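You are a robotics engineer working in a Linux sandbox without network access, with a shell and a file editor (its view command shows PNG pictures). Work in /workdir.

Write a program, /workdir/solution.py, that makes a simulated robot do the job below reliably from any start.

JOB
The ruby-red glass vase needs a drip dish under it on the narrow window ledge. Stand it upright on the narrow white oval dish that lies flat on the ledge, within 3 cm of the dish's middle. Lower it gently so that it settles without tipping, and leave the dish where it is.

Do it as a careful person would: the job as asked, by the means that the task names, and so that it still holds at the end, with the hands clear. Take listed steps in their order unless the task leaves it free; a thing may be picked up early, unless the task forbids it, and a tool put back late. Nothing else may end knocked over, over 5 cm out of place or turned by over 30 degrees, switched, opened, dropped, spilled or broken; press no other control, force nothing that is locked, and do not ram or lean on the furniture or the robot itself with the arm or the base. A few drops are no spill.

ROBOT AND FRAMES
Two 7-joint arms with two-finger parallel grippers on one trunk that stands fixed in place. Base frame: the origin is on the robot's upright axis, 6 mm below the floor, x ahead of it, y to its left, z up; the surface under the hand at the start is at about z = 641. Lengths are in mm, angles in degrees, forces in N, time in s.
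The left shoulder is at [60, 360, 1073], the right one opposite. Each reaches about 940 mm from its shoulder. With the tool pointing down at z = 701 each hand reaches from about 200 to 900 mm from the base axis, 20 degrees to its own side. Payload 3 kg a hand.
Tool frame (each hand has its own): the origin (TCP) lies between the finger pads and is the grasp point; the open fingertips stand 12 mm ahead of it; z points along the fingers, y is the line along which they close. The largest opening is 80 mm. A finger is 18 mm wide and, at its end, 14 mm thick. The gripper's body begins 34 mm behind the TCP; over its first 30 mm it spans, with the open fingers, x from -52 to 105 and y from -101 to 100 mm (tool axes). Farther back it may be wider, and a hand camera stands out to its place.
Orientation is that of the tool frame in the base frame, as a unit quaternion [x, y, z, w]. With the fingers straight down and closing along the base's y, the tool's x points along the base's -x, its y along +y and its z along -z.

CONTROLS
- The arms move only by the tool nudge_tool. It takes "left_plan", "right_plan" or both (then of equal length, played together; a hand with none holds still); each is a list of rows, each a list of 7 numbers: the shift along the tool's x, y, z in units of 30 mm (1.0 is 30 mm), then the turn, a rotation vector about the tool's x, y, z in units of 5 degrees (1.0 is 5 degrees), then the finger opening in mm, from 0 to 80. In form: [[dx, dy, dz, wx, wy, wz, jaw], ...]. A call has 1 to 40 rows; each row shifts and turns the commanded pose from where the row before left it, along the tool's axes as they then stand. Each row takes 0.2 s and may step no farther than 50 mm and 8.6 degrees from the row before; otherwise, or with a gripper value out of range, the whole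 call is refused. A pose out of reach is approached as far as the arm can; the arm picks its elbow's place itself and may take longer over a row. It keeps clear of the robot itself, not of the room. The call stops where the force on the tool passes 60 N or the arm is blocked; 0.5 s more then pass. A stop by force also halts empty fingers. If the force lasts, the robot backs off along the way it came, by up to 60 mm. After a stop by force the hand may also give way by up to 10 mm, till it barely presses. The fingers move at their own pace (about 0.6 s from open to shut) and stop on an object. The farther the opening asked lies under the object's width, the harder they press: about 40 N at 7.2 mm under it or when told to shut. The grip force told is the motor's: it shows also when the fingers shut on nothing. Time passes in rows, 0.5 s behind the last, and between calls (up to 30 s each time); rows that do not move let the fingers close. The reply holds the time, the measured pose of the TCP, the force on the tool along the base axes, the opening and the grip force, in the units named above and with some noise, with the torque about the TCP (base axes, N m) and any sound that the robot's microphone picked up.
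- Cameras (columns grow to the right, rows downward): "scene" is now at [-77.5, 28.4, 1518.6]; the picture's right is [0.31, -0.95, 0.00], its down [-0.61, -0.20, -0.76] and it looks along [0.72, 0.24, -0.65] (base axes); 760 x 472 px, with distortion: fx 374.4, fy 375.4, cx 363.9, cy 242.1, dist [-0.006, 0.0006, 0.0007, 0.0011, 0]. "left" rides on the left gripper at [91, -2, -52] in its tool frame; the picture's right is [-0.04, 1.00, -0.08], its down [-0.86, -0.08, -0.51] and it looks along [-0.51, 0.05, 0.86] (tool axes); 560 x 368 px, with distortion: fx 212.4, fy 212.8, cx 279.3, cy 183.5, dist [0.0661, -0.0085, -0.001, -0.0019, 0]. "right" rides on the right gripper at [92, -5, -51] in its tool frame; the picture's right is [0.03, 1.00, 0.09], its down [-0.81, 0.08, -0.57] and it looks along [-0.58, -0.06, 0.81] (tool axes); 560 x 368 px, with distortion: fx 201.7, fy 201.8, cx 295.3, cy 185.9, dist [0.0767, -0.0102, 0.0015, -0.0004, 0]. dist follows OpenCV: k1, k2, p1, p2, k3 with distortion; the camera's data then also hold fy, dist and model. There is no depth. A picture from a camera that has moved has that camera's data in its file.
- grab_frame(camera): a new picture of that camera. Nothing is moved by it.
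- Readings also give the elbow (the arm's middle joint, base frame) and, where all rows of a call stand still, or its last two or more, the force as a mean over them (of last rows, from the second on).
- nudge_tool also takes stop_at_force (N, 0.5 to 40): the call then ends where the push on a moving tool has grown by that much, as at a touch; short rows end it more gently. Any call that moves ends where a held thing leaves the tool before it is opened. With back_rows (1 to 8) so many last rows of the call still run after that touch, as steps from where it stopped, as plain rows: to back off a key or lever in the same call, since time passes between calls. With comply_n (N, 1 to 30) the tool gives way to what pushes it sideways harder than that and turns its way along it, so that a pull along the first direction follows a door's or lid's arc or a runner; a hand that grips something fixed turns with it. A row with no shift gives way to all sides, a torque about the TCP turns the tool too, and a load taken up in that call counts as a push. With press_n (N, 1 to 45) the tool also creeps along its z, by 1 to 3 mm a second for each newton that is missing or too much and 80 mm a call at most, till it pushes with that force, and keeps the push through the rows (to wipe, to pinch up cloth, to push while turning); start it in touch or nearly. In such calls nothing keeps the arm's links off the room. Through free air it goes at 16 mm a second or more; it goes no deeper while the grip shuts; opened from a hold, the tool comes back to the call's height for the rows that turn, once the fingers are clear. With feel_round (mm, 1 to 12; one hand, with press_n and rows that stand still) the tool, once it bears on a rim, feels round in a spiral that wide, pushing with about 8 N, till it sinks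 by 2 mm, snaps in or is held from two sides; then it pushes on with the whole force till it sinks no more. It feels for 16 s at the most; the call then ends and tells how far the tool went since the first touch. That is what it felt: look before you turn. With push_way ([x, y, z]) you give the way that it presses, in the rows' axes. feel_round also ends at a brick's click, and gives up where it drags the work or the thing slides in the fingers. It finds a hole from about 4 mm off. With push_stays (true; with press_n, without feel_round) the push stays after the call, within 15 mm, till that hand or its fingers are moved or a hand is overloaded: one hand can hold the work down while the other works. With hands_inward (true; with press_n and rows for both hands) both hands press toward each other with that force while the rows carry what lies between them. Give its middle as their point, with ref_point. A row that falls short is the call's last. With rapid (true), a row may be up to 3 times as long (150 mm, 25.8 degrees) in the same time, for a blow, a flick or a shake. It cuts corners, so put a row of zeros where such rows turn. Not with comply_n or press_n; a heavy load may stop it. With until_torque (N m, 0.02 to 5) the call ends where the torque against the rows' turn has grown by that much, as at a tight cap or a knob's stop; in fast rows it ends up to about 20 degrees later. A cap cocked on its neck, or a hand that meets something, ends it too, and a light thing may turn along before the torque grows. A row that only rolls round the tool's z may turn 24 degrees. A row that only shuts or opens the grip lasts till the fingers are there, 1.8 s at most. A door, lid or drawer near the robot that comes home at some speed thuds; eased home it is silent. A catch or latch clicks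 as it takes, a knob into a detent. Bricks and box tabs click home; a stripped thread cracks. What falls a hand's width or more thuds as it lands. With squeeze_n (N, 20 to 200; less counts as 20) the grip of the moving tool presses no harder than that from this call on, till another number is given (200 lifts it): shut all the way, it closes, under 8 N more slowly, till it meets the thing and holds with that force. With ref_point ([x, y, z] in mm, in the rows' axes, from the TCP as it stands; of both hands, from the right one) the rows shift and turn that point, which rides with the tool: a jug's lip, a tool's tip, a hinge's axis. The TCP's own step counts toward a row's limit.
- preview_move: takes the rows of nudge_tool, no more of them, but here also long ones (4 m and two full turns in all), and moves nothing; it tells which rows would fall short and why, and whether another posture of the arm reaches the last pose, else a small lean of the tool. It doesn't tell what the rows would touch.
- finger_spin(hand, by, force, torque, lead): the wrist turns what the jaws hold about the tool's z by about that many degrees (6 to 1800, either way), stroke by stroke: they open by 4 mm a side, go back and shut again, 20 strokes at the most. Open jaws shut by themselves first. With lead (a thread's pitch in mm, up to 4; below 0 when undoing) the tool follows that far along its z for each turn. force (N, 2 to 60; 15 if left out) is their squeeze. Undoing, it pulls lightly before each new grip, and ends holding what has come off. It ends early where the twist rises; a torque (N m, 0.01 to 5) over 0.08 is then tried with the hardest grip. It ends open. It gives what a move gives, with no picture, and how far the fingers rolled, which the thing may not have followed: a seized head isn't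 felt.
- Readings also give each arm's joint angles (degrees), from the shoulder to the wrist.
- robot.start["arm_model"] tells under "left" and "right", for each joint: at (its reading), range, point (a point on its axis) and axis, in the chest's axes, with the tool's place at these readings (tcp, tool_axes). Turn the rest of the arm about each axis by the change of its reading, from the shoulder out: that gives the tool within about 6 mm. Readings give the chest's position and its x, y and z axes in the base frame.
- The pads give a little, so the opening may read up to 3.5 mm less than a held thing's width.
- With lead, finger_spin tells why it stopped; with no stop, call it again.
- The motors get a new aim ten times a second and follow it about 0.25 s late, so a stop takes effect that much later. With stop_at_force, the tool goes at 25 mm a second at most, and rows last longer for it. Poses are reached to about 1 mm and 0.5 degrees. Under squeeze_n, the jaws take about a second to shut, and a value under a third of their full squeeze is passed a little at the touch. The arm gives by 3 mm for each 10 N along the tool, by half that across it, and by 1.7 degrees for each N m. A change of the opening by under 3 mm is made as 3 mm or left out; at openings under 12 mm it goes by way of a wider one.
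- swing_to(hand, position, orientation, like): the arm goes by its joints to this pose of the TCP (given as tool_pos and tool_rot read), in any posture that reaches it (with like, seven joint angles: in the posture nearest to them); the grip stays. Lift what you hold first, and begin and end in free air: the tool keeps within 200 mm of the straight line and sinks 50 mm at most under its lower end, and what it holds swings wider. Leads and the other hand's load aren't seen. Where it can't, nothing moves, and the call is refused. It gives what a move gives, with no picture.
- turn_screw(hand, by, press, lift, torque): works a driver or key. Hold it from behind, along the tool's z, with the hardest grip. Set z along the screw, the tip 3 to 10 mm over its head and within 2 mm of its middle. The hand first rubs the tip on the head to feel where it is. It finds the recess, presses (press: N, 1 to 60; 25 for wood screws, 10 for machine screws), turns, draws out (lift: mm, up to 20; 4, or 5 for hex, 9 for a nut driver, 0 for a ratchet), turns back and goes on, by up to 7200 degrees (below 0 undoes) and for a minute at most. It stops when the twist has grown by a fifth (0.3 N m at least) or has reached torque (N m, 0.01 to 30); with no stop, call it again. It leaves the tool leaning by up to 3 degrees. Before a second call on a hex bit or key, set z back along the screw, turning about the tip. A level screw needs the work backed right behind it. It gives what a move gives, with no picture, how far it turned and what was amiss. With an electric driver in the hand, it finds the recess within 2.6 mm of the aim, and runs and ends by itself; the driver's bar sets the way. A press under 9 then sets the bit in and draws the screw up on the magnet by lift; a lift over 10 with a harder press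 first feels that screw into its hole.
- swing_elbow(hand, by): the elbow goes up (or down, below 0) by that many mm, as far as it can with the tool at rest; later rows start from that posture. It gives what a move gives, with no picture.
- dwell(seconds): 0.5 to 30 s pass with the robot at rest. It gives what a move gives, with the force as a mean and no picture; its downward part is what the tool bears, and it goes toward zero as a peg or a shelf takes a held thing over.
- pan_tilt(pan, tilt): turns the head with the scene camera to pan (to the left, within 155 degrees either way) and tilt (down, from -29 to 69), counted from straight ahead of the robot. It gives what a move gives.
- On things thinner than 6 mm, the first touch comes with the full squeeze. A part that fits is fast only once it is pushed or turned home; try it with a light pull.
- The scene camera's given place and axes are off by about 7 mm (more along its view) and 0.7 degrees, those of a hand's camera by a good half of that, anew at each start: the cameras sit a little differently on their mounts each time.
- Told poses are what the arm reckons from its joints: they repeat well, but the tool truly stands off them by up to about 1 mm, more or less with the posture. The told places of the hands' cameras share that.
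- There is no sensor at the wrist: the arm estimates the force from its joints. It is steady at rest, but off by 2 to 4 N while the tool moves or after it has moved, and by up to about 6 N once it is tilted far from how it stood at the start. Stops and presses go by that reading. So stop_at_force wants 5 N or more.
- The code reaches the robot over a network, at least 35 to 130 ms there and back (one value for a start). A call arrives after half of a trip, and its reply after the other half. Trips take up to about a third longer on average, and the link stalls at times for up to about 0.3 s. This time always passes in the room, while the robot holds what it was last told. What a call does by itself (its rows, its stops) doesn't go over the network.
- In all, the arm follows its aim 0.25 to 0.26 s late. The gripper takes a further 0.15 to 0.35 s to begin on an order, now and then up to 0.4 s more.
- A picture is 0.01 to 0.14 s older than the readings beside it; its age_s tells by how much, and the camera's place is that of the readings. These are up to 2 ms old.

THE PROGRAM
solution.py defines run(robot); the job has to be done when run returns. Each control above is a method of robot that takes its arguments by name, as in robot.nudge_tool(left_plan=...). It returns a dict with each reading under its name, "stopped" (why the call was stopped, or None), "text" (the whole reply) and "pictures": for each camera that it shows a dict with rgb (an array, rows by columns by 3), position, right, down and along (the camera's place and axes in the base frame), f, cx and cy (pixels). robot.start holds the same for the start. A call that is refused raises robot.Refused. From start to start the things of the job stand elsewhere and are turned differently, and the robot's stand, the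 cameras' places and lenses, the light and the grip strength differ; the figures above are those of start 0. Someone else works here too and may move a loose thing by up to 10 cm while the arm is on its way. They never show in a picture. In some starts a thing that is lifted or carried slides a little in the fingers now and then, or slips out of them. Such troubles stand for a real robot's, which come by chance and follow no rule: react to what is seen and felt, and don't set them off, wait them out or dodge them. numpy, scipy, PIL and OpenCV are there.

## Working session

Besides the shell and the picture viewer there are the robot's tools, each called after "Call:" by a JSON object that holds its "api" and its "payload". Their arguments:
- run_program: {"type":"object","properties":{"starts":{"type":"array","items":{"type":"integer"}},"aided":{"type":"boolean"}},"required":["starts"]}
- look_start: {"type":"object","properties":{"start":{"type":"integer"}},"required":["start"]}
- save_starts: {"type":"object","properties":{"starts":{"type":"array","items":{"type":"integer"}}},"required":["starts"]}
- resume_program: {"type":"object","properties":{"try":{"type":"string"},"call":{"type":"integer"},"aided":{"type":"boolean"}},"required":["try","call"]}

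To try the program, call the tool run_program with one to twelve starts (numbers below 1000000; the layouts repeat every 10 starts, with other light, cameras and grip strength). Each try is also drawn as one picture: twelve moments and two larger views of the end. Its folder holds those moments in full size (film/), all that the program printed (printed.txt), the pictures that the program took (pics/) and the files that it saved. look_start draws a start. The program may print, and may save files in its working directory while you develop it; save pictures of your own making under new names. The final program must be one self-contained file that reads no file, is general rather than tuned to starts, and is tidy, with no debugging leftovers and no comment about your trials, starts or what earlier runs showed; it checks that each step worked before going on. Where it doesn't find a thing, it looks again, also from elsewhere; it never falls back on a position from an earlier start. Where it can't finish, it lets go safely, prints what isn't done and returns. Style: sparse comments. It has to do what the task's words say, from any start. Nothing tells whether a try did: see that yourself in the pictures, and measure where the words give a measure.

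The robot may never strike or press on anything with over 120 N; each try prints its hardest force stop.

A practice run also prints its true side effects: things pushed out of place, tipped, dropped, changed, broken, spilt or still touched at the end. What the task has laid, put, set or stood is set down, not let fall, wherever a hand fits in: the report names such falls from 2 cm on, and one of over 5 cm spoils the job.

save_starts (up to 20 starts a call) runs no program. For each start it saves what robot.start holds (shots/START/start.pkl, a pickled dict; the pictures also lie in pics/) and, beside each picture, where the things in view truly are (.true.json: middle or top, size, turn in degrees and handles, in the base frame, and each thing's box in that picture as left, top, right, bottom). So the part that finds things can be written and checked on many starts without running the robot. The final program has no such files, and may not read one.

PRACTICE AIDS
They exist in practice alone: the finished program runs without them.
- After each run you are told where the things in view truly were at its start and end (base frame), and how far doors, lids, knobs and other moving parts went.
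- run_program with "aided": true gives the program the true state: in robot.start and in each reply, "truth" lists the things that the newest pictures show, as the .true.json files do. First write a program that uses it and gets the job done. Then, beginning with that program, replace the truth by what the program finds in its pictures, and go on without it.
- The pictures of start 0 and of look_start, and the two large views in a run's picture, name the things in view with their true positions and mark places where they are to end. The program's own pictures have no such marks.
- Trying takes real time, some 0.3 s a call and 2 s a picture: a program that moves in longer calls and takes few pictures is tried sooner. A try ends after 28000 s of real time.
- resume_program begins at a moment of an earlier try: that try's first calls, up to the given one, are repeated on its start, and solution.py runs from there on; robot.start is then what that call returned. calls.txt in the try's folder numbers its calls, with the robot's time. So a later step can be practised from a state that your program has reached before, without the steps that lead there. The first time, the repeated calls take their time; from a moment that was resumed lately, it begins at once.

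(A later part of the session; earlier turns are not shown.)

Call:
{"api": "run_program", "payload": {"starts": [120,121,122,123,124,125,126,127,128,129]}}

```text
start 120: the program ran to its end; ended at 80 s after 59 calls; force stops 0; side effects: none; picture: runs/015_start120/film.png
truly, at the start (base frame, mm): ruby vase middle [606.0, -26.0, 708.0], turned 140.0 degrees; sandwich dish middle [583.0, 180.0, 651.0], turned -142.0 degrees; carved candlestick middle [533.0, -341.0, 754.0], turned -177.0 degrees; show plate middle [644.0, -327.0, 732.0], turned -97.0 degrees; plate easel middle [626.0, -325.0, 701.0], turned -97.0 degrees; posy vase middle [661.0, -492.0, 686.0], turned 146.0 degrees
truly, at the end (base frame, mm): ruby vase middle [585.0, 179.0, 713.0], turned 139.0 degrees; sandwich dish middle [584.0, 180.0, 651.0], turned -142.0 degrees; cut glass vase middle [609.0, -638.0, 720.0], turned -127.0 degrees; hydrangea posy middle [626.0, -802.0, 754.0], turned -177.0 degrees; carved candlestick middle [533.0, -341.0, 754.0], turned -177.0 degrees; ramekin middle [562.0, -701.0, 662.0], turned -92.0 degrees; nectarine middle [285.0, -839.0, 651.0], turned 11.0 degrees
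truly, parts that move: radiator bleed knob turns from 0 (shut) to 90 (open) degrees: -0 at the start, -0 to -0 on the way, -0 at the end
Done: the vase stands upright, 1 mm from the dish's middle.

start 121: the program ran to its end; ended at 117 s after 78 calls; force stops 0; side effects: none; picture: runs/015_start121/film.png
truly, at the start (base frame, mm): ruby vase middle [579.0, -192.0, 706.0], turned 79.0 degrees; sandwich dish middle [667.0, 245.0, 649.0], turned -171.0 degrees; carved candlestick middle [545.0, -361.0, 762.0], turned -178.0 degrees; show plate middle [658.0, -340.0, 731.0], turned -103.0 degrees; plate easel middle [640.0, -336.0, 699.0], turned -103.0 degrees; posy vase middle [650.0, -514.0, 684.0], turned 129.0 degrees; radiator bleed knob middle [490.0, 152.0, 482.0], turned to -0.0 degrees (shut 0.0, open 90.0)
truly, at the end (base frame, mm): ruby vase middle [666.0, 245.0, 711.0], turned 106.0 degrees; sandwich dish middle [666.0, 245.0, 649.0], turned -171.0 degrees; hydrangea posy middle [597.0, -811.0, 753.0], turned 177.0 degrees; carved candlestick middle [545.0, -361.0, 762.0], turned -178.0 degrees; cut glass vase middle [619.0, -653.0, 718.0], turned -159.0 degrees; ramekin middle [547.0, -711.0, 660.0], turned -141.0 degrees; nectarine middle [253.0, -824.0, 630.0], turned 5.0 degrees
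truly, parts that move: radiator bleed knob turns from 0 (shut) to 90 (open) degrees: -0 at the start, -0 to -0 on the way, -0 at the end
Setback: the vase isn't where it was.
Done: the vase stands upright, 1 mm from the dish's middle.

start 122: the program ran to its end; ended at 176 s after 116 calls; force stops 0; side effects: none; picture: runs/015_start122/film.png
truly, at the start (base frame, mm): ruby vase middle [627.0, 34.0, 701.0], turned 128.0 degrees; sandwich dish middle [621.0, 300.0, 644.0], turned 175.0 degrees; carved candlestick middle [577.0, -301.0, 750.0], turned -176.0 degrees; show plate middle [687.0, -285.0, 725.0], turned -96.0 degrees; plate easel middle [669.0, -283.0, 694.0], turned -96.0 degrees; tea tab of the shopping reminder middle [505.0, 575.0, 1175.0], turned to 0.0 degrees (shut 0.0, open 150.0); syrup tab of the shopping reminder middle [505.0, 575.0, 1212.0], turned to 0.0 degrees (shut 0.0, open 150.0); sugar tab of the shopping reminder middle [505.0, 575.0, 1248.0], turned to 0.0 degrees (shut 0.0, open 150.0); soda tab of the shopping reminder middle [505.0, 575.0, 1285.0], turned to 0.0 degrees (shut 0.0, open 150.0); soap tab of the shopping reminder middle [501.0, 542.0, 1321.0], turned to 150.0 degrees (shut 0.0, open 150.0); posy vase middle [719.0, -457.0, 679.0], turned 179.0 degrees; salt tab of the shopping reminder middle [505.0, 575.0, 1358.0], turned to 0.0 degrees (shut 0.0, open 150.0); foil tab of the shopping reminder middle [496.0, 710.0, 1248.0], turned to 0.0 degrees (shut 0.0, open 150.0)
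truly, at the end (base frame, mm): ruby vase middle [620.0, 300.0, 706.0], turned 140.0 degrees; sandwich dish middle [620.0, 300.0, 644.0], turned 175.0 degrees; hydrangea posy middle [681.0, -760.0, 747.0], turned -176.0 degrees; nectarine middle [341.0, -810.0, 631.0], turned 12.0 degrees; nectarine middle [272.0, -815.0, 631.0], turned 59.0 degrees; nectarine middle [347.0, -890.0, 676.0], turned -161.0 degrees; ramekin middle [609.0, -648.0, 654.0], turned -86.0 degrees; nectarine middle [277.0, -895.0, 676.0], turned 153.0 degrees
truly, parts that move: tea tab of the shopping reminder turns from 0 (shut) to 150 (open) degrees: 0 at the start, 0 to 0 on the way, 0 at the end; syrup tab of the shopping reminder turns from 0 (shut) to 150 (open) degrees: 0 at the start, 0 to 0 on the way, 0 at the end; sugar tab of the shopping reminder turns from 0 (shut) to 150 (open) degrees: 0 at the start, 0 to 0 on the way, 0 at the end; soda tab of the shopping reminder turns from 0 (shut) to 150 (open) degrees: 0 at the start, 0 to 0 on the way, 0 at the end; soap tab of the shopping reminder turns from 0 (shut) to 150 (open) degrees: 150 at the start, 150 to 150 on the way, 150 at the end; salt tab of the shopping reminder turns from 0 (shut) to 150 (open) degrees: 0 at the start, 0 to 0 on the way, 0 at the end; foil tab of the shopping reminder turns from 0 (shut) to 150 (open) degrees: 0 at the start, 0 to 0 on the way, 0 at the end; radiator bleed knob turns from 0 (shut) to 90 (open) degrees: -0 at the start, -0 to -0 on the way, -0 at the end
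Setback: the vase isn't where it was.
Setback: the vase has slid in the fingers.
Setback: the vase has slid in the fingers.
Done: the vase stands upright, 1 mm from the dish's middle.

start 123: the program ran to its end; ended at 80 s after 60 calls; force stops 0; side effects: none; picture: runs/015_start123/film.png
truly, at the start (base frame, mm): ruby vase middle [549.0, 15.0, 707.0], turned -180.0 degrees; sandwich dish middle [564.0, 212.0, 649.0], turned -20.0 degrees; show plate middle [599.0, -353.0, 731.0], turned -102.0 degrees; carved candlestick middle [488.0, -357.0, 768.0], turned 178.0 degrees; plate easel middle [581.0, -349.0, 700.0], turned -102.0 degrees; posy vase middle [594.0, -524.0, 685.0], turned -153.0 degrees; radiator bleed knob middle [429.0, 138.0, 482.0], turned to -0.0 degrees (shut 0.0, open 90.0)
truly, at the end (base frame, mm): ruby vase middle [564.0, 213.0, 712.0], turned -180.0 degrees; sandwich dish middle [564.0, 212.0, 649.0], turned -20.0 degrees; hydrangea posy middle [540.0, -824.0, 753.0], turned 178.0 degrees; cut glass vase middle [546.0, -654.0, 719.0], turned 138.0 degrees; carved candlestick middle [488.0, -357.0, 768.0], turned 178.0 degrees; ramekin middle [481.0, -705.0, 660.0], turned -92.0 degrees; posy vase middle [594.0, -524.0, 685.0], turned -153.0 degrees; show plate middle [599.0, -353.0, 731.0], turned -102.0 degrees; flower vase middle [546.0, -828.0, 692.0], turned 178.0 degrees
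truly, parts that move: radiator bleed knob turns from 0 (shut) to 90 (open) degrees: -0 at the start, -0 to -0 on the way, -0 at the end
Done: the vase stands upright, 1 mm from the dish's middle.

start 124: the program ran to its end; ended at 148 s after 102 calls; force stops 0; side effects: none; picture: runs/015_start124/film.png
truly, at the start (base frame, mm): ruby vase middle [704.0, -51.0, 700.0], turned -165.0 degrees; sandwich dish middle [655.0, 208.0, 642.0], turned 38.0 degrees; carved candlestick middle [627.0, -284.0, 745.0], turned 175.0 degrees; show plate middle [735.0, -282.0, 724.0], turned -93.0 degrees; plate easel middle [716.0, -281.0, 693.0], turned -93.0 degrees; posy vase middle [765.0, -471.0, 678.0], turned -176.0 degrees; sugar tab of the shopping reminder middle [517.0, 570.0, 1247.0], turned to 0.0 degrees (shut 0.0, open 150.0); soda tab of the shopping reminder middle [517.0, 570.0, 1284.0], turned to 0.0 degrees (shut 0.0, open 150.0); soap tab of the shopping reminder middle [514.0, 536.0, 1320.0], turned to 150.0 degrees (shut 0.0, open 150.0); cut glass vase middle [728.0, -585.0, 712.0], turned -174.0 degrees
truly, at the end (base frame, mm): ruby vase middle [656.0, 207.0, 705.0], turned -159.0 degrees; sandwich dish middle [655.0, 208.0, 642.0], turned 38.0 degrees; nectarine middle [344.0, -832.0, 623.0], turned 62.0 degrees; nectarine middle [411.0, -825.0, 623.0], turned 15.0 degrees
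truly, parts that move: sugar tab of the shopping reminder turns from 0 (shut) to 150 (open) degrees: 0 at the start, 0 to 0 on the way, 0 at the end; soda tab of the shopping reminder turns from 0 (shut) to 150 (open) degrees: 0 at the start, 0 to 0 on the way, 0 at the end; soap tab of the shopping reminder turns from 0 (shut) to 150 (open) degrees: 150 at the start, 150 to 150 on the way, 150 at the end; radiator bleed knob turns from 0 (shut) to 90 (open) degrees: -0 at the start, -0 to -0 on the way, -0 at the end
Setback: the vase has slid in the fingers.
Setback: the vase has slid in the fingers.
Done: the vase stands upright, 1 mm from the dish's middle.

start 125: the program ran to its end; ended at 162 s after 107 calls; force stops 0; side effects: none; picture: runs/015_start125/film.png
truly, at the start (base frame, mm): ruby vase middle [643.0, -124.0, 702.0], turned 125.0 degrees; sandwich dish middle [591.0, 326.0, 645.0], turned -36.0 degrees; carved candlestick middle [528.0, -252.0, 764.0], turned 178.0 degrees; show plate middle [642.0, -302.0, 726.0], turned -99.0 degrees; plate easel middle [624.0, -299.0, 695.0], turned -99.0 degrees; posy vase middle [666.0, -479.0, 680.0], turned -128.0 degrees
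truly, at the end (base frame, mm): ruby vase middle [591.0, 325.0, 707.0], turned -174.0 degrees; sandwich dish middle [591.0, 325.0, 645.0], turned -36.0 degrees; hydrangea posy middle [609.0, -776.0, 748.0], turned -179.0 degrees; carved candlestick middle [528.0, -252.0, 764.0], turned 178.0 degrees; cut glass vase middle [596.0, -606.0, 714.0], turned 162.0 degrees; ramekin middle [544.0, -660.0, 656.0], turned -89.0 degrees; nectarine middle [265.0, -806.0, 639.0], turned 9.0 degrees; nectarine middle [266.0, -883.0, 682.0], turned -164.0 degrees
truly, parts that move: radiator bleed knob turns from 0 (shut) to 90 (open) degrees: -0 at the start, -0 to -0 on the way, -0 at the end
Setback: the vase has slid in the fingers.
Setback: the vase has slid in the fingers.
Done: the vase stands upright, 1 mm from the dish's middle.

start 126: the program ran to its end; ended at 96 s after 71 calls; force stops 0; side effects: none; picture: runs/015_start126/film.png
truly, at the start (base frame, mm): ruby vase middle [558.0, 55.0, 703.0], turned 70.0 degrees; sandwich dish middle [518.0, 286.0, 645.0], turned 12.0 degrees; show plate middle [646.0, -237.0, 727.0], turned -94.0 degrees; carved candlestick middle [537.0, -258.0, 746.0], turned -174.0 degrees; plate easel middle [628.0, -236.0, 696.0], turned -94.0 degrees; posy vase middle [680.0, -409.0, 681.0], turned -159.0 degrees
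truly, at the end (base frame, mm): ruby vase middle [519.0, 285.0, 708.0], turned 70.0 degrees; sandwich dish middle [519.0, 286.0, 645.0], turned 12.0 degrees; hydrangea posy middle [660.0, -712.0, 749.0], turned -174.0 degrees; carved candlestick middle [537.0, -258.0, 746.0], turned -174.0 degrees; nectarine middle [323.0, -772.0, 641.0], turned 14.0 degrees; nectarine middle [332.0, -855.0, 687.0], turned -158.0 degrees; nectarine middle [251.0, -780.0, 641.0], turned 61.0 degrees; nectarine middle [260.0, -863.0, 687.0], turned 155.0 degrees; cut glass vase middle [650.0, -541.0, 715.0], turned 138.0 degrees; nectarine middle [367.0, -830.0, 641.0], turned -32.0 degrees; ramekin middle [602.0, -630.0, 656.0], turned -48.0 degrees; nectarine middle [294.0, -838.0, 641.0], turned 108.0 degrees
truly, parts that move: radiator bleed knob turns from 0 (shut) to 90 (open) degrees: -0 at the start, -0 to -0 on the way, -0 at the end
Setback: the vase isn't where it was.
Done: the vase stands upright, 1 mm from the dish's middle.

start 127: the program ran to its end; ended at 88 s after 59 calls; force stops 0; side effects: none; picture: runs/015_start127/film.png
truly, at the start (base frame, mm): ruby vase middle [595.0, -172.0, 710.0], turned -62.0 degrees; sandwich dish middle [646.0, 149.0, 653.0], turned 90.0 degrees; carved candlestick middle [537.0, -453.0, 763.0], turned 175.0 degrees; show plate middle [649.0, -455.0, 734.0], turned -105.0 degrees; plate easel middle [631.0, -450.0, 703.0], turned -105.0 degrees; syrup tab of the shopping reminder middle [611.0, 423.0, 1221.0], turned to 0.0 degrees (shut 0.0, open 150.0); posy vase middle [651.0, -633.0, 688.0], turned 163.0 degrees
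truly, at the end (base frame, mm): ruby vase middle [646.0, 150.0, 715.0], turned -44.0 degrees; sandwich dish middle [646.0, 149.0, 653.0], turned 90.0 degrees; carved candlestick middle [537.0, -453.0, 763.0], turned 175.0 degrees; cut glass vase middle [585.0, -751.0, 722.0], turned -163.0 degrees; show plate middle [649.0, -455.0, 734.0], turned -105.0 degrees; hydrangea posy middle [564.0, -923.0, 756.0], turned 175.0 degrees; posy vase middle [651.0, -633.0, 688.0], turned 163.0 degrees
truly, parts that move: syrup tab of the shopping reminder turns from 0 (shut) to 150 (open) degrees: 0 at the start, 0 to 0 on the way, 0 at the end; radiator bleed knob turns from 0 (shut) to 90 (open) degrees: -0 at the start, -0 to -0 on the way, -0 at the end
Done: the vase stands upright, 1 mm from the dish's middle.

start 128: the program ran to its end; ended at 117 s after 76 calls; force stops 0; side effects: none; picture: runs/015_start128/film.png
truly, at the start (base frame, mm): ruby vase middle [553.0, -141.0, 712.0], turned -137.0 degrees; sandwich dish middle [629.0, 151.0, 654.0], turned -42.0 degrees; carved candlestick middle [518.0, -409.0, 759.0], turned 175.0 degrees; show plate middle [630.0, -410.0, 736.0], turned -105.0 degrees; plate easel middle [612.0, -405.0, 704.0], turned -105.0 degrees; radiator bleed knob middle [484.0, 88.0, 487.0], turned to -0.0 degrees (shut 0.0, open 90.0)
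truly, at the end (base frame, mm): ruby vase middle [629.0, 151.0, 717.0], turned -137.0 degrees; sandwich dish middle [629.0, 151.0, 654.0], turned -42.0 degrees; carved candlestick middle [518.0, -409.0, 759.0], turned 175.0 degrees; cut glass vase middle [574.0, -723.0, 724.0], turned 123.0 degrees; hydrangea posy middle [547.0, -878.0, 758.0], turned 175.0 degrees; posy vase middle [634.0, -597.0, 689.0], turned 126.0 degrees; ramekin middle [522.0, -778.0, 665.0], turned -137.0 degrees; show plate middle [630.0, -410.0, 736.0], turned -105.0 degrees
truly, parts that move: radiator bleed knob turns from 0 (shut) to 90 (open) degrees: -0 at the start, -0 to -0 on the way, -0 at the end
Setback: the vase isn't where it was.
Done: the vase stands upright, 1 mm from the dish's middle.

start 129: the program ran to its end; ended at 85 s after 61 calls; force stops 0; side effects: none; picture: runs/015_start129/film.png
truly, at the start (base frame, mm): ruby vase middle [637.0, -243.0, 702.0], turned 160.0 degrees; sandwich dish middle [592.0, -30.0, 645.0], turned -25.0 degrees; carved candlestick middle [519.0, -368.0, 749.0], turned 150.0 degrees; show plate middle [627.0, -402.0, 726.0], turned -100.0 degrees; plate easel middle [609.0, -398.0, 695.0], turned -100.0 degrees; posy vase middle [641.0, -578.0, 680.0], turned -134.0 degrees
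truly, at the end (base frame, mm): ruby vase middle [592.0, -31.0, 707.0], turned 178.0 degrees; sandwich dish middle [592.0, -30.0, 645.0], turned -25.0 degrees; carved candlestick middle [519.0, -368.0, 749.0], turned 150.0 degrees; cut glass vase middle [593.0, -710.0, 714.0], turned 173.0 degrees; hydrangea posy middle [595.0, -868.0, 748.0], turned -148.0 degrees
truly, parts that move: radiator bleed knob turns from 0 (shut) to 90 (open) degrees: -0 at the start, -0 to -0 on the way, -0 at the end
Done: the vase stands upright, 1 mm from the dish's middle.
```

Call:
{"api": "run_program", "payload": {"starts": [130,131,132,133,134,135,136,137,138,139]}}

```text
start 130: the program ran to its end; ended at 80 s after 59 calls; force stops 0; side effects: none; picture: runs/016_start130/film.png
truly, at the start (base frame, mm): ruby vase middle [606.0, -26.0, 708.0], turned 140.0 degrees; sandwich dish middle [583.0, 180.0, 651.0], turned -142.0 degrees; carved candlestick middle [533.0, -341.0, 754.0], turned -177.0 degrees; show plate middle [644.0, -327.0, 732.0], turned -97.0 degrees; yeast tab of the shopping reminder middle [485.0, 537.0, 1110.0], turned to 0.0 degrees (shut 0.0, open 150.0); vinegar tab of the shopping reminder middle [485.0, 537.0, 1146.0], turned to 0.0 degrees (shut 0.0, open 150.0); plate easel middle [626.0, -325.0, 701.0], turned -97.0 degrees; milk tab of the shopping reminder middle [479.0, 672.0, 1110.0], turned to 0.0 degrees (shut 0.0, open 150.0); posy vase middle [661.0, -492.0, 686.0], turned 146.0 degrees
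truly, at the end (base frame, mm): ruby vase middle [583.0, 180.0, 713.0], turned 140.0 degrees; sandwich dish middle [583.0, 180.0, 651.0], turned -142.0 degrees; cut glass vase middle [609.0, -638.0, 720.0], turned -127.0 degrees; hydrangea posy middle [626.0, -802.0, 754.0], turned -177.0 degrees; carved candlestick middle [533.0, -341.0, 754.0], turned -177.0 degrees; ramekin middle [562.0, -701.0, 662.0], turned -92.0 degrees; nectarine middle [285.0, -839.0, 651.0], turned 11.0 degrees
truly, parts that move: yeast tab of the shopping reminder turns from 0 (shut) to 150 (open) degrees: 0 at the start, 0 to 0 on the way, 0 at the end; vinegar tab of the shopping reminder turns from 0 (shut) to 150 (open) degrees: 0 at the start, 0 to 0 on the way, 0 at the end; milk tab of the shopping reminder turns from 0 (shut) to 150 (open) degrees: 0 at the start, 0 to 0 on the way, 0 at the end; radiator bleed knob turns from 0 (shut) to 90 (open) degrees: -0 at the start, -0 to -0 on the way, -0 at the end
Done: the vase stands upright, 0 mm from the dish's middle.

start 131: the program ran to its end; ended at 120 s after 78 calls; force stops 0; side effects: none; picture: runs/016_start131/film.png
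truly, at the start (base frame, mm): ruby vase middle [579.0, -192.0, 706.0], turned 79.0 degrees; sandwich dish middle [667.0, 245.0, 649.0], turned -171.0 degrees; carved candlestick middle [545.0, -361.0, 762.0], turned -178.0 degrees; show plate middle [658.0, -340.0, 731.0], turned -103.0 degrees; plate easel middle [640.0, -336.0, 699.0], turned -103.0 degrees; posy vase middle [650.0, -514.0, 684.0], turned 129.0 degrees; radiator bleed knob middle [490.0, 152.0, 482.0], turned to -0.0 degrees (shut 0.0, open 90.0); cut glass vase middle [619.0, -653.0, 718.0], turned -159.0 degrees
truly, at the end (base frame, mm): ruby vase middle [666.0, 245.0, 711.0], turned 105.0 degrees; sandwich dish middle [666.0, 245.0, 649.0], turned -171.0 degrees; hydrangea posy middle [597.0, -811.0, 753.0], turned 177.0 degrees; carved candlestick middle [545.0, -361.0, 762.0], turned -178.0 degrees; cut glass vase middle [619.0, -653.0, 718.0], turned -159.0 degrees; ramekin middle [547.0, -711.0, 660.0], turned -141.0 degrees
truly, parts that move: radiator bleed knob turns from 0 (shut) to 90 (open) degrees: -0 at the start, -0 to -0 on the way, -0 at the end
Setback: the vase isn't where it was.
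Done: the vase stands upright, 0 mm from the dish's middle.

start 132: the program ran to its end; ended at 87 s after 61 calls; force stops 0; side effects: none; picture: runs/016_start132/film.png
truly, at the start (base frame, mm): ruby vase middle [627.0, 34.0, 701.0], turned 128.0 degrees; sandwich dish middle [621.0, 300.0, 644.0], turned 175.0 degrees; carved candlestick middle [577.0, -301.0, 750.0], turned -176.0 degrees; show plate middle [687.0, -285.0, 725.0], turned -96.0 degrees; plate easel middle [669.0, -283.0, 694.0], turned -96.0 degrees
truly, at the end (base frame, mm): ruby vase middle [621.0, 299.0, 706.0], turned 128.0 degrees; sandwich dish middle [621.0, 300.0, 644.0], turned 175.0 degrees; hydrangea posy middle [681.0, -760.0, 747.0], turned -176.0 degrees; nectarine middle [341.0, -810.0, 631.0], turned 12.0 degrees; nectarine middle [347.0, -890.0, 676.0], turned -161.0 degrees; nectarine middle [272.0, -815.0, 631.0], turned 59.0 degrees
truly, parts that move: radiator bleed knob turns from 0 (shut) to 90 (open) degrees: -0 at the start, -0 to -0 on the way, -0 at the end
Done: the vase stands upright, 1 mm from the dish's middle.

start 133: the program ran to its end; ended at 110 s after 80 calls; force stops 0; side effects: none; picture: runs/016_start133/film.png
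truly, at the start (base frame, mm): ruby vase middle [549.0, 15.0, 707.0], turned -180.0 degrees; sandwich dish middle [564.0, 212.0, 649.0], turned -20.0 degrees; carved candlestick middle [488.0, -357.0, 768.0], turned 178.0 degrees; show plate middle [599.0, -353.0, 731.0], turned -102.0 degrees; radiator bleed knob middle [429.0, 138.0, 482.0], turned to -0.0 degrees (shut 0.0, open 90.0)
truly, at the end (base frame, mm): ruby vase middle [564.0, 211.0, 712.0], turned -179.0 degrees; sandwich dish middle [564.0, 212.0, 649.0], turned -20.0 degrees; hydrangea posy middle [540.0, -824.0, 753.0], turned 178.0 degrees; cut glass vase middle [546.0, -654.0, 719.0], turned 138.0 degrees; carved candlestick middle [488.0, -357.0, 768.0], turned 178.0 degrees; ramekin middle [481.0, -705.0, 660.0], turned -92.0 degrees; posy vase middle [594.0, -524.0, 685.0], turned -153.0 degrees
truly, parts that move: radiator bleed knob turns from 0 (shut) to 90 (open) degrees: -0 at the start, -0 to -0 on the way, -0 at the end; soap tab of the shopping reminder turns from 0 (shut) to 150 (open) degrees: 150 at the start, 150 to 150 on the way, 150 at the end
Setback: the vase has slid in the fingers.
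Done: the vase stands upright, 1 mm from the dish's middle.

start 134: the program ran to its end; ended at 138 s after 93 calls; force stops 0; side effects: none; picture: runs/016_start134/film.png
truly, at the start (base frame, mm): ruby vase middle [704.0, -51.0, 700.0], turned -165.0 degrees; sandwich dish middle [655.0, 208.0, 642.0], turned 38.0 degrees; carved candlestick middle [627.0, -284.0, 745.0], turned 175.0 degrees; show plate middle [735.0, -282.0, 724.0], turned -93.0 degrees; plate easel middle [716.0, -281.0, 693.0], turned -93.0 degrees; posy vase middle [765.0, -471.0, 678.0], turned -176.0 degrees; milk tab of the shopping reminder middle [502.0, 704.0, 1101.0], turned to 0.0 degrees (shut 0.0, open 150.0)
truly, at the end (base frame, mm): ruby vase middle [655.0, 208.0, 705.0], turned -149.0 degrees; sandwich dish middle [655.0, 208.0, 642.0], turned 38.0 degrees; nectarine middle [411.0, -825.0, 623.0], turned 15.0 degrees; nectarine middle [344.0, -832.0, 623.0], turned 62.0 degrees
truly, parts that move: milk tab of the shopping reminder turns from 0 (shut) to 150 (open) degrees: 0 at the start, 0 to 0 on the way, 0 at the end; radiator bleed knob turns from 0 (shut) to 90 (open) degrees: -0 at the start, -0 to -0 on the way, -0 at the end
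Setback: the vase isn't where it was.
Setback: the vase has slid in the fingers.
Done: the vase stands upright, 0 mm from the dish's middle.

start 135: the program ran to its end; ended at 100 s after 67 calls; force stops 0; side effects: none; picture: runs/016_start135/film.png
truly, at the start (base frame, mm): ruby vase middle [643.0, -125.0, 702.0], turned 125.0 degrees; sandwich dish middle [591.0, 326.0, 645.0], turned -36.0 degrees; carved candlestick middle [528.0, -252.0, 764.0], turned 178.0 degrees; show plate middle [642.0, -303.0, 726.0], turned -99.0 degrees; plate easel middle [624.0, -300.0, 695.0], turned -99.0 degrees; sugar tab of the shopping reminder middle [511.0, 567.0, 1250.0], turned to 0.0 degrees (shut 0.0, open 150.0); soda tab of the shopping reminder middle [511.0, 567.0, 1286.0], turned to 0.0 degrees (shut 0.0, open 150.0)
truly, at the end (base frame, mm): ruby vase middle [591.0, 324.0, 707.0], turned -172.0 degrees; sandwich dish middle [591.0, 325.0, 645.0], turned -36.0 degrees; hydrangea posy middle [608.0, -777.0, 748.0], turned -179.0 degrees; carved candlestick middle [528.0, -252.0, 764.0], turned 178.0 degrees; cut glass vase middle [596.0, -606.0, 714.0], turned 162.0 degrees; ramekin middle [543.0, -661.0, 656.0], turned -89.0 degrees; nectarine middle [265.0, -806.0, 639.0], turned 9.0 degrees; nectarine middle [266.0, -883.0, 682.0], turned -164.0 degrees
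truly, parts that move: sugar tab of the shopping reminder turns from 0 (shut) to 150 (open) degrees: 0 at the start, 0 to 0 on the way, 0 at the end; soda tab of the shopping reminder turns from 0 (shut) to 150 (open) degrees: 0 at the start, 0 to 0 on the way, 0 at the end; radiator bleed knob turns from 0 (shut) to 90 (open) degrees: -0 at the start, -0 to -0 on the way, -0 at the end
Done: the vase stands upright, 0 mm from the dish's middle.

start 136: the program ran to its end; ended at 87 s after 61 calls; force stops 0; side effects: none; picture: runs/016_start136/film.png
truly, at the start (base frame, mm): ruby vase middle [558.0, 55.0, 703.0], turned 70.0 degrees; sandwich dish middle [518.0, 286.0, 645.0], turned 12.0 degrees; carved candlestick middle [537.0, -258.0, 746.0], turned -174.0 degrees; show plate middle [646.0, -237.0, 727.0], turned -94.0 degrees; plate easel middle [628.0, -236.0, 696.0], turned -94.0 degrees; soda tab of the shopping reminder middle [430.0, 615.0, 1287.0], turned to 0.0 degrees (shut 0.0, open 150.0); soap tab of the shopping reminder middle [427.0, 581.0, 1323.0], turned to 150.0 degrees (shut 0.0, open 150.0)
truly, at the end (base frame, mm): ruby vase middle [519.0, 285.0, 708.0], turned 70.0 degrees; sandwich dish middle [519.0, 286.0, 645.0], turned 12.0 degrees; hydrangea posy middle [660.0, -712.0, 749.0], turned -174.0 degrees; nectarine middle [323.0, -772.0, 641.0], turned 14.0 degrees; carved candlestick middle [537.0, -258.0, 746.0], turned -174.0 degrees; nectarine middle [332.0, -855.0, 687.0], turned -159.0 degrees; nectarine middle [251.0, -780.0, 641.0], turned 61.0 degrees; nectarine middle [261.0, -863.0, 687.0], turned 155.0 degrees; cut glass vase middle [650.0, -541.0, 715.0], turned 138.0 degrees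; nectarine middle [367.0, -830.0, 641.0], turned -32.0 degrees; ramekin middle [602.0, -630.0, 656.0], turned -48.0 degrees; nectarine middle [294.0, -838.0, 641.0], turned 108.0 degrees
truly, parts that move: soda tab of the shopping reminder turns from 0 (shut) to 150 (open) degrees: 0 at the start, 0 to 0 on the way, 0 at the end; soap tab of the shopping reminder turns from 0 (shut) to 150 (open) degrees: 150 at the start, 150 to 150 on the way, 150 at the end; radiator bleed knob turns from 0 (shut) to 90 (open) degrees: -0 at the start, -0 to -0 on the way, -0 at the end
Done: the vase stands upright, 1 mm from the dish's middle.

start 137: the program ran to its end; ended at 86 s after 59 calls; force stops 0; side effects: none; picture: runs/016_start137/film.png
truly, at the start (base frame, mm): ruby vase middle [595.0, -172.0, 710.0], turned -62.0 degrees; sandwich dish middle [646.0, 149.0, 653.0], turned 90.0 degrees; carved candlestick middle [537.0, -453.0, 763.0], turned 175.0 degrees; show plate middle [649.0, -455.0, 734.0], turned -105.0 degrees; sugar tab of the shopping reminder middle [611.0, 423.0, 1258.0], turned to 0.0 degrees (shut 0.0, open 150.0); plate easel middle [631.0, -450.0, 703.0], turned -105.0 degrees; soda tab of the shopping reminder middle [611.0, 423.0, 1294.0], turned to 0.0 degrees (shut 0.0, open 150.0); soap tab of the shopping reminder middle [602.0, 391.0, 1330.0], turned to 150.0 degrees (shut 0.0, open 150.0); salt tab of the shopping reminder middle [611.0, 423.0, 1367.0], turned to 0.0 degrees (shut 0.0, open 150.0)
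truly, at the end (base frame, mm): ruby vase middle [646.0, 148.0, 715.0], turned -62.0 degrees; sandwich dish middle [646.0, 149.0, 653.0], turned 90.0 degrees; carved candlestick middle [537.0, -453.0, 763.0], turned 175.0 degrees; cut glass vase middle [585.0, -751.0, 722.0], turned -163.0 degrees; show plate middle [649.0, -455.0, 734.0], turned -105.0 degrees; hydrangea posy middle [564.0, -923.0, 756.0], turned 175.0 degrees; posy vase middle [651.0, -633.0, 688.0], turned 163.0 degrees
truly, parts that move: sugar tab of the shopping reminder turns from 0 (shut) to 150 (open) degrees: 0 at the start, 0 to 0 on the way, 0 at the end; soda tab of the shopping reminder turns from 0 (shut) to 150 (open) degrees: 0 at the start, 0 to 0 on the way, 0 at the end; soap tab of the shopping reminder turns from 0 (shut) to 150 (open) degrees: 150 at the start, 150 to 150 on the way, 150 at the end; salt tab of the shopping reminder turns from 0 (shut) to 150 (open) degrees: 0 at the start, 0 to 0 on the way, 0 at the end; radiator bleed knob turns from 0 (shut) to 90 (open) degrees: -0 at the start, -0 to -0 on the way, -0 at the end
Done: the vase stands upright, 1 mm from the dish's middle.

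start 138: the program ran to its end; ended at 83 s after 61 calls; force stops 0; side effects: none; picture: runs/016_start138/film.png
truly, at the start (base frame, mm): ruby vase middle [553.0, -141.0, 712.0], turned -137.0 degrees; sandwich dish middle [629.0, 151.0, 654.0], turned -42.0 degrees; carved candlestick middle [518.0, -409.0, 759.0], turned 175.0 degrees; show plate middle [630.0, -410.0, 736.0], turned -105.0 degrees; plate easel middle [612.0, -405.0, 704.0], turned -105.0 degrees; syrup tab of the shopping reminder middle [589.0, 468.0, 1222.0], turned to 0.0 degrees (shut 0.0, open 150.0); posy vase middle [634.0, -597.0, 689.0], turned 126.0 degrees; sugar tab of the shopping reminder middle [589.0, 468.0, 1259.0], turned to 0.0 degrees (shut 0.0, open 150.0); soda tab of the shopping reminder middle [589.0, 468.0, 1295.0], turned to 0.0 degrees (shut 0.0, open 150.0); soap tab of the shopping reminder middle [580.0, 435.0, 1332.0], turned to 150.0 degrees (shut 0.0, open 150.0)
truly, at the end (base frame, mm): ruby vase middle [629.0, 150.0, 717.0], turned -138.0 degrees; sandwich dish middle [630.0, 150.0, 654.0], turned -42.0 degrees; carved candlestick middle [518.0, -409.0, 759.0], turned 175.0 degrees; cut glass vase middle [575.0, -722.0, 724.0], turned 123.0 degrees; hydrangea posy middle [547.0, -878.0, 758.0], turned 175.0 degrees; posy vase middle [634.0, -597.0, 689.0], turned 126.0 degrees; ramekin middle [522.0, -778.0, 665.0], turned -137.0 degrees; show plate middle [630.0, -410.0, 736.0], turned -105.0 degrees
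truly, parts that move: syrup tab of the shopping reminder turns from 0 (shut) to 150 (open) degrees: 0 at the start, 0 to 0 on the way, 0 at the end; sugar tab of the shopping reminder turns from 0 (shut) to 150 (open) degrees: 0 at the start, 0 to 0 on the way, 0 at the end; soda tab of the shopping reminder turns from 0 (shut) to 150 (open) degrees: 0 at the start, 0 to 0 on the way, 0 at the end; soap tab of the shopping reminder turns from 0 (shut) to 150 (open) degrees: 150 at the start, 150 to 150 on the way, 150 at the end; radiator bleed knob turns from 0 (shut) to 90 (open) degrees: -0 at the start, -0 to -0 on the way, -0 at the end
Done: the vase stands upright, 1 mm from the dish's middle.

start 139: the program ran to its end; ended at 88 s after 62 calls; force stops 0; side effects: none; picture: runs/016_start139/film.png
truly, at the start (base frame, mm): ruby vase middle [637.0, -243.0, 702.0], turned 160.0 degrees; sandwich dish middle [592.0, -30.0, 645.0], turned -25.0 degrees; carved candlestick middle [519.0, -368.0, 749.0], turned 150.0 degrees; show plate middle [627.0, -402.0, 726.0], turned -100.0 degrees; plate easel middle [609.0, -398.0, 695.0], turned -100.0 degrees
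truly, at the end (base frame, mm): ruby vase middle [592.0, -32.0, 707.0], turned 177.0 degrees; sandwich dish middle [592.0, -30.0, 645.0], turned -25.0 degrees; carved candlestick middle [519.0, -368.0, 749.0], turned 150.0 degrees; cut glass vase middle [593.0, -710.0, 714.0], turned 173.0 degrees; hydrangea posy middle [595.0, -868.0, 748.0], turned -148.0 degrees
truly, parts that move: soda tab of the shopping reminder turns from 0 (shut) to 150 (open) degrees: 0 at the start, 0 to 0 on the way, 0 at the end; soap tab of the shopping reminder turns from 0 (shut) to 150 (open) degrees: 150 at the start, 150 to 150 on the way, 150 at the end; radiator bleed knob turns from 0 (shut) to 90 (open) degrees: -0 at the start, -0 to -0 on the way, -0 at the end
Done: the vase stands upright, 2 mm from the dish's middle.
```

```bash
cd /workdir && cmp solution.py runs/015_start120/solution.py && echo same && python3 - <<'E'
import cv2,glob,numpy as np
ims=[]
for d in sorted(glob.glob('runs/01[56]_*')):
    im=cv2.imread(sorted(glob.glob(d+'/film/*'))[-1]); im=cv2.resize(im,(480,298)); cv2.putText(im,d[-3:],(5,290),0,0.8,(0,255,255),2); ims.append(im)
while len(ims)%4: ims.append(np.zeros_like(ims[0]))
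cv2.imwrite('/tmp/ends.png',np.vstack([np.hstack(ims[i:i+4]) for i in range(0,len(ims),4)]))
E
ls runs/015_start120/film
```

```text
same
00_0s.png
01_5s.png
02_10s.png
03_24s.png
04_30s.png
05_37s.png
06_43s.png
07_50s.png
08_56s.png
09_66s.png
10_76s.png
11_80s.png
```

View /tmp/ends.png

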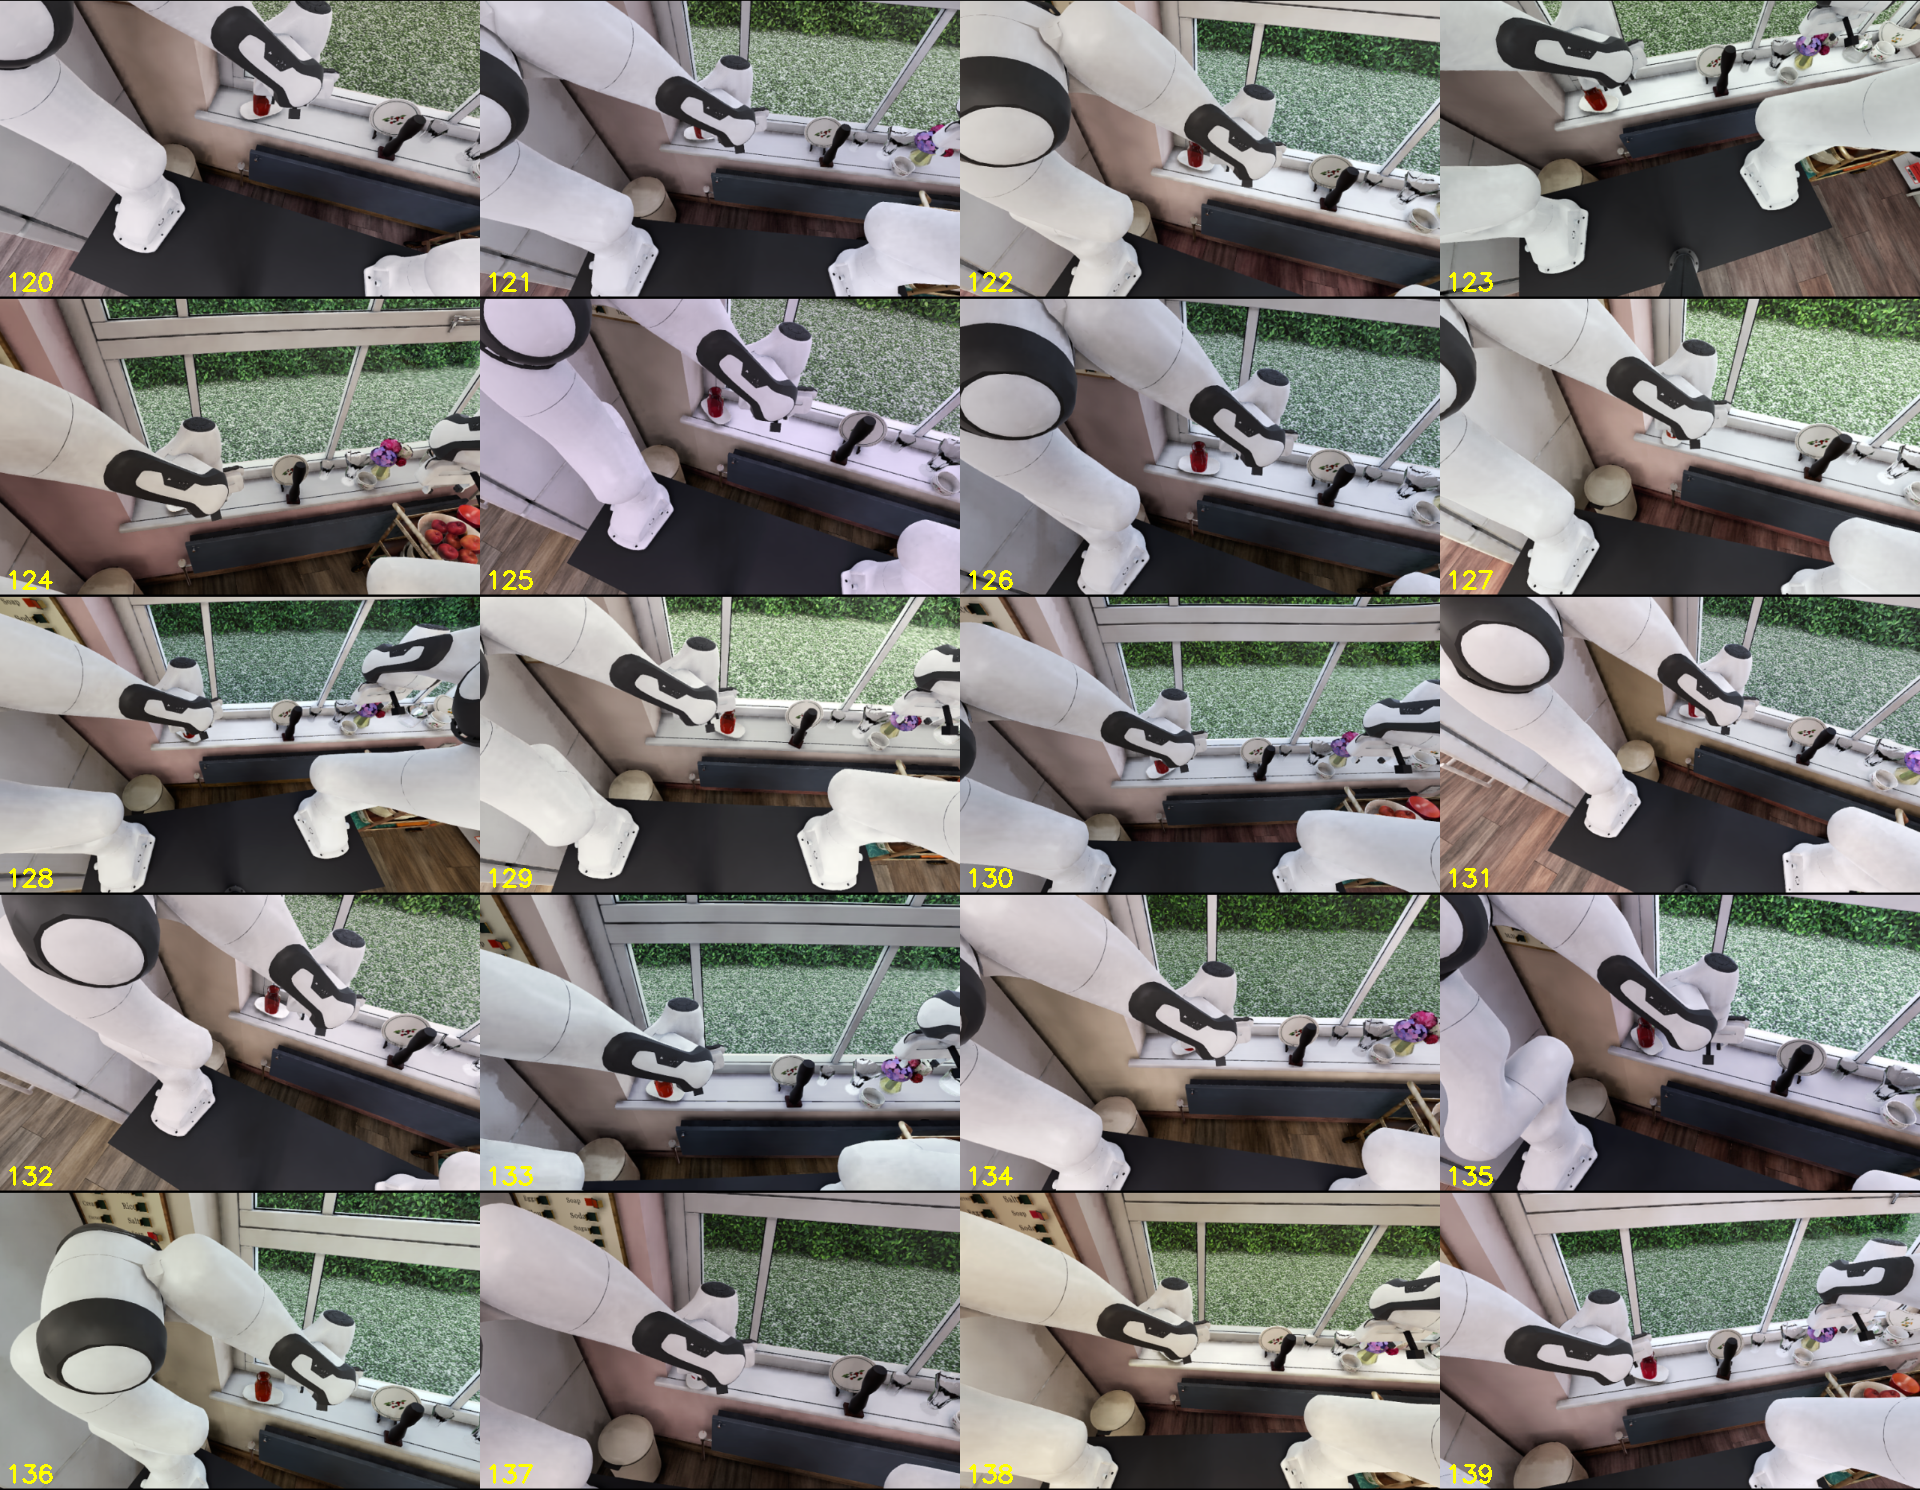

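```bash
cd /workdir && cmp solution.py runs/016_start139/solution.py && echo same && python3 - <<'E'
import cv2,glob,numpy as np
ims=[]
for d in sorted(glob.glob('runs/01[56]_*')):
    im=cv2.rotate(cv2.imread(sorted(glob.glob(d+'/pics/*_left.png'))[-1]),cv2.ROTATE_180); im=cv2.resize(im,(448,294)); cv2.putText(im,d[-3:],(5,285),0,0.8,(0,128,255),2); ims.append(im)
cv2.imwrite('/tmp/ends2.png',np.vstack([np.hstack(ims[i:i+4]) for i in range(0,len(ims),4)]))
E
grep -c slid runs/01[56]_*/printed.txt | grep -v ':0'; grep -l "where it was" runs/01[56]_*/printed.txt
```

```text
same
runs/015_start122/printed.txt:2
runs/015_start124/printed.txt:2
runs/015_start125/printed.txt:2
runs/016_start133/printed.txt:1
runs/016_start134/printed.txt:1
runs/015_start121/printed.txt
runs/015_start122/printed.txt
runs/015_start126/printed.txt
runs/015_start128/printed.txt
runs/016_start131/printed.txt
runs/016_start134/printed.txt
```

View /tmp/ends2.png

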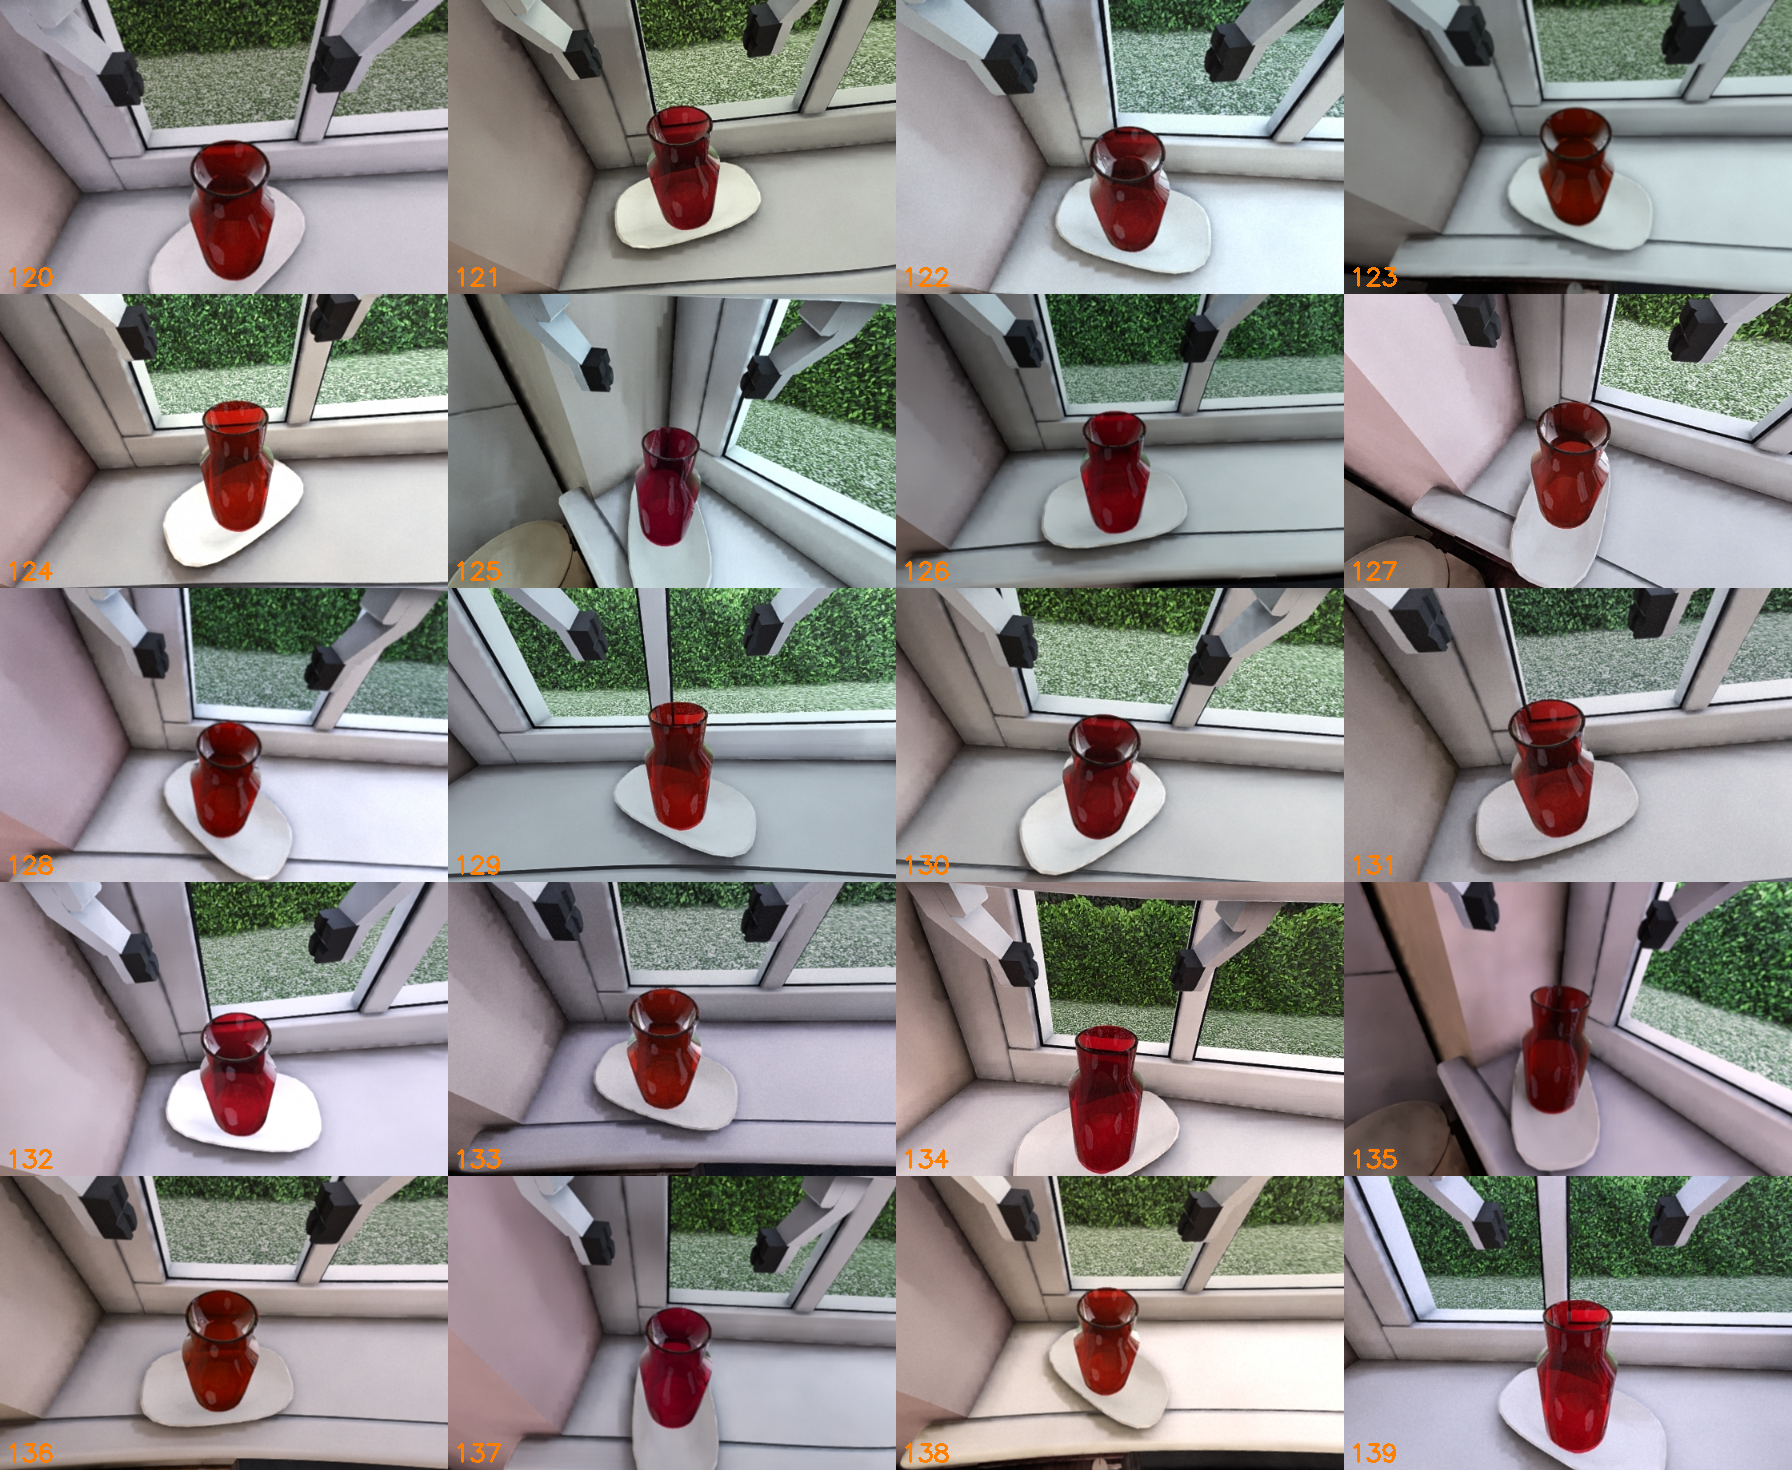

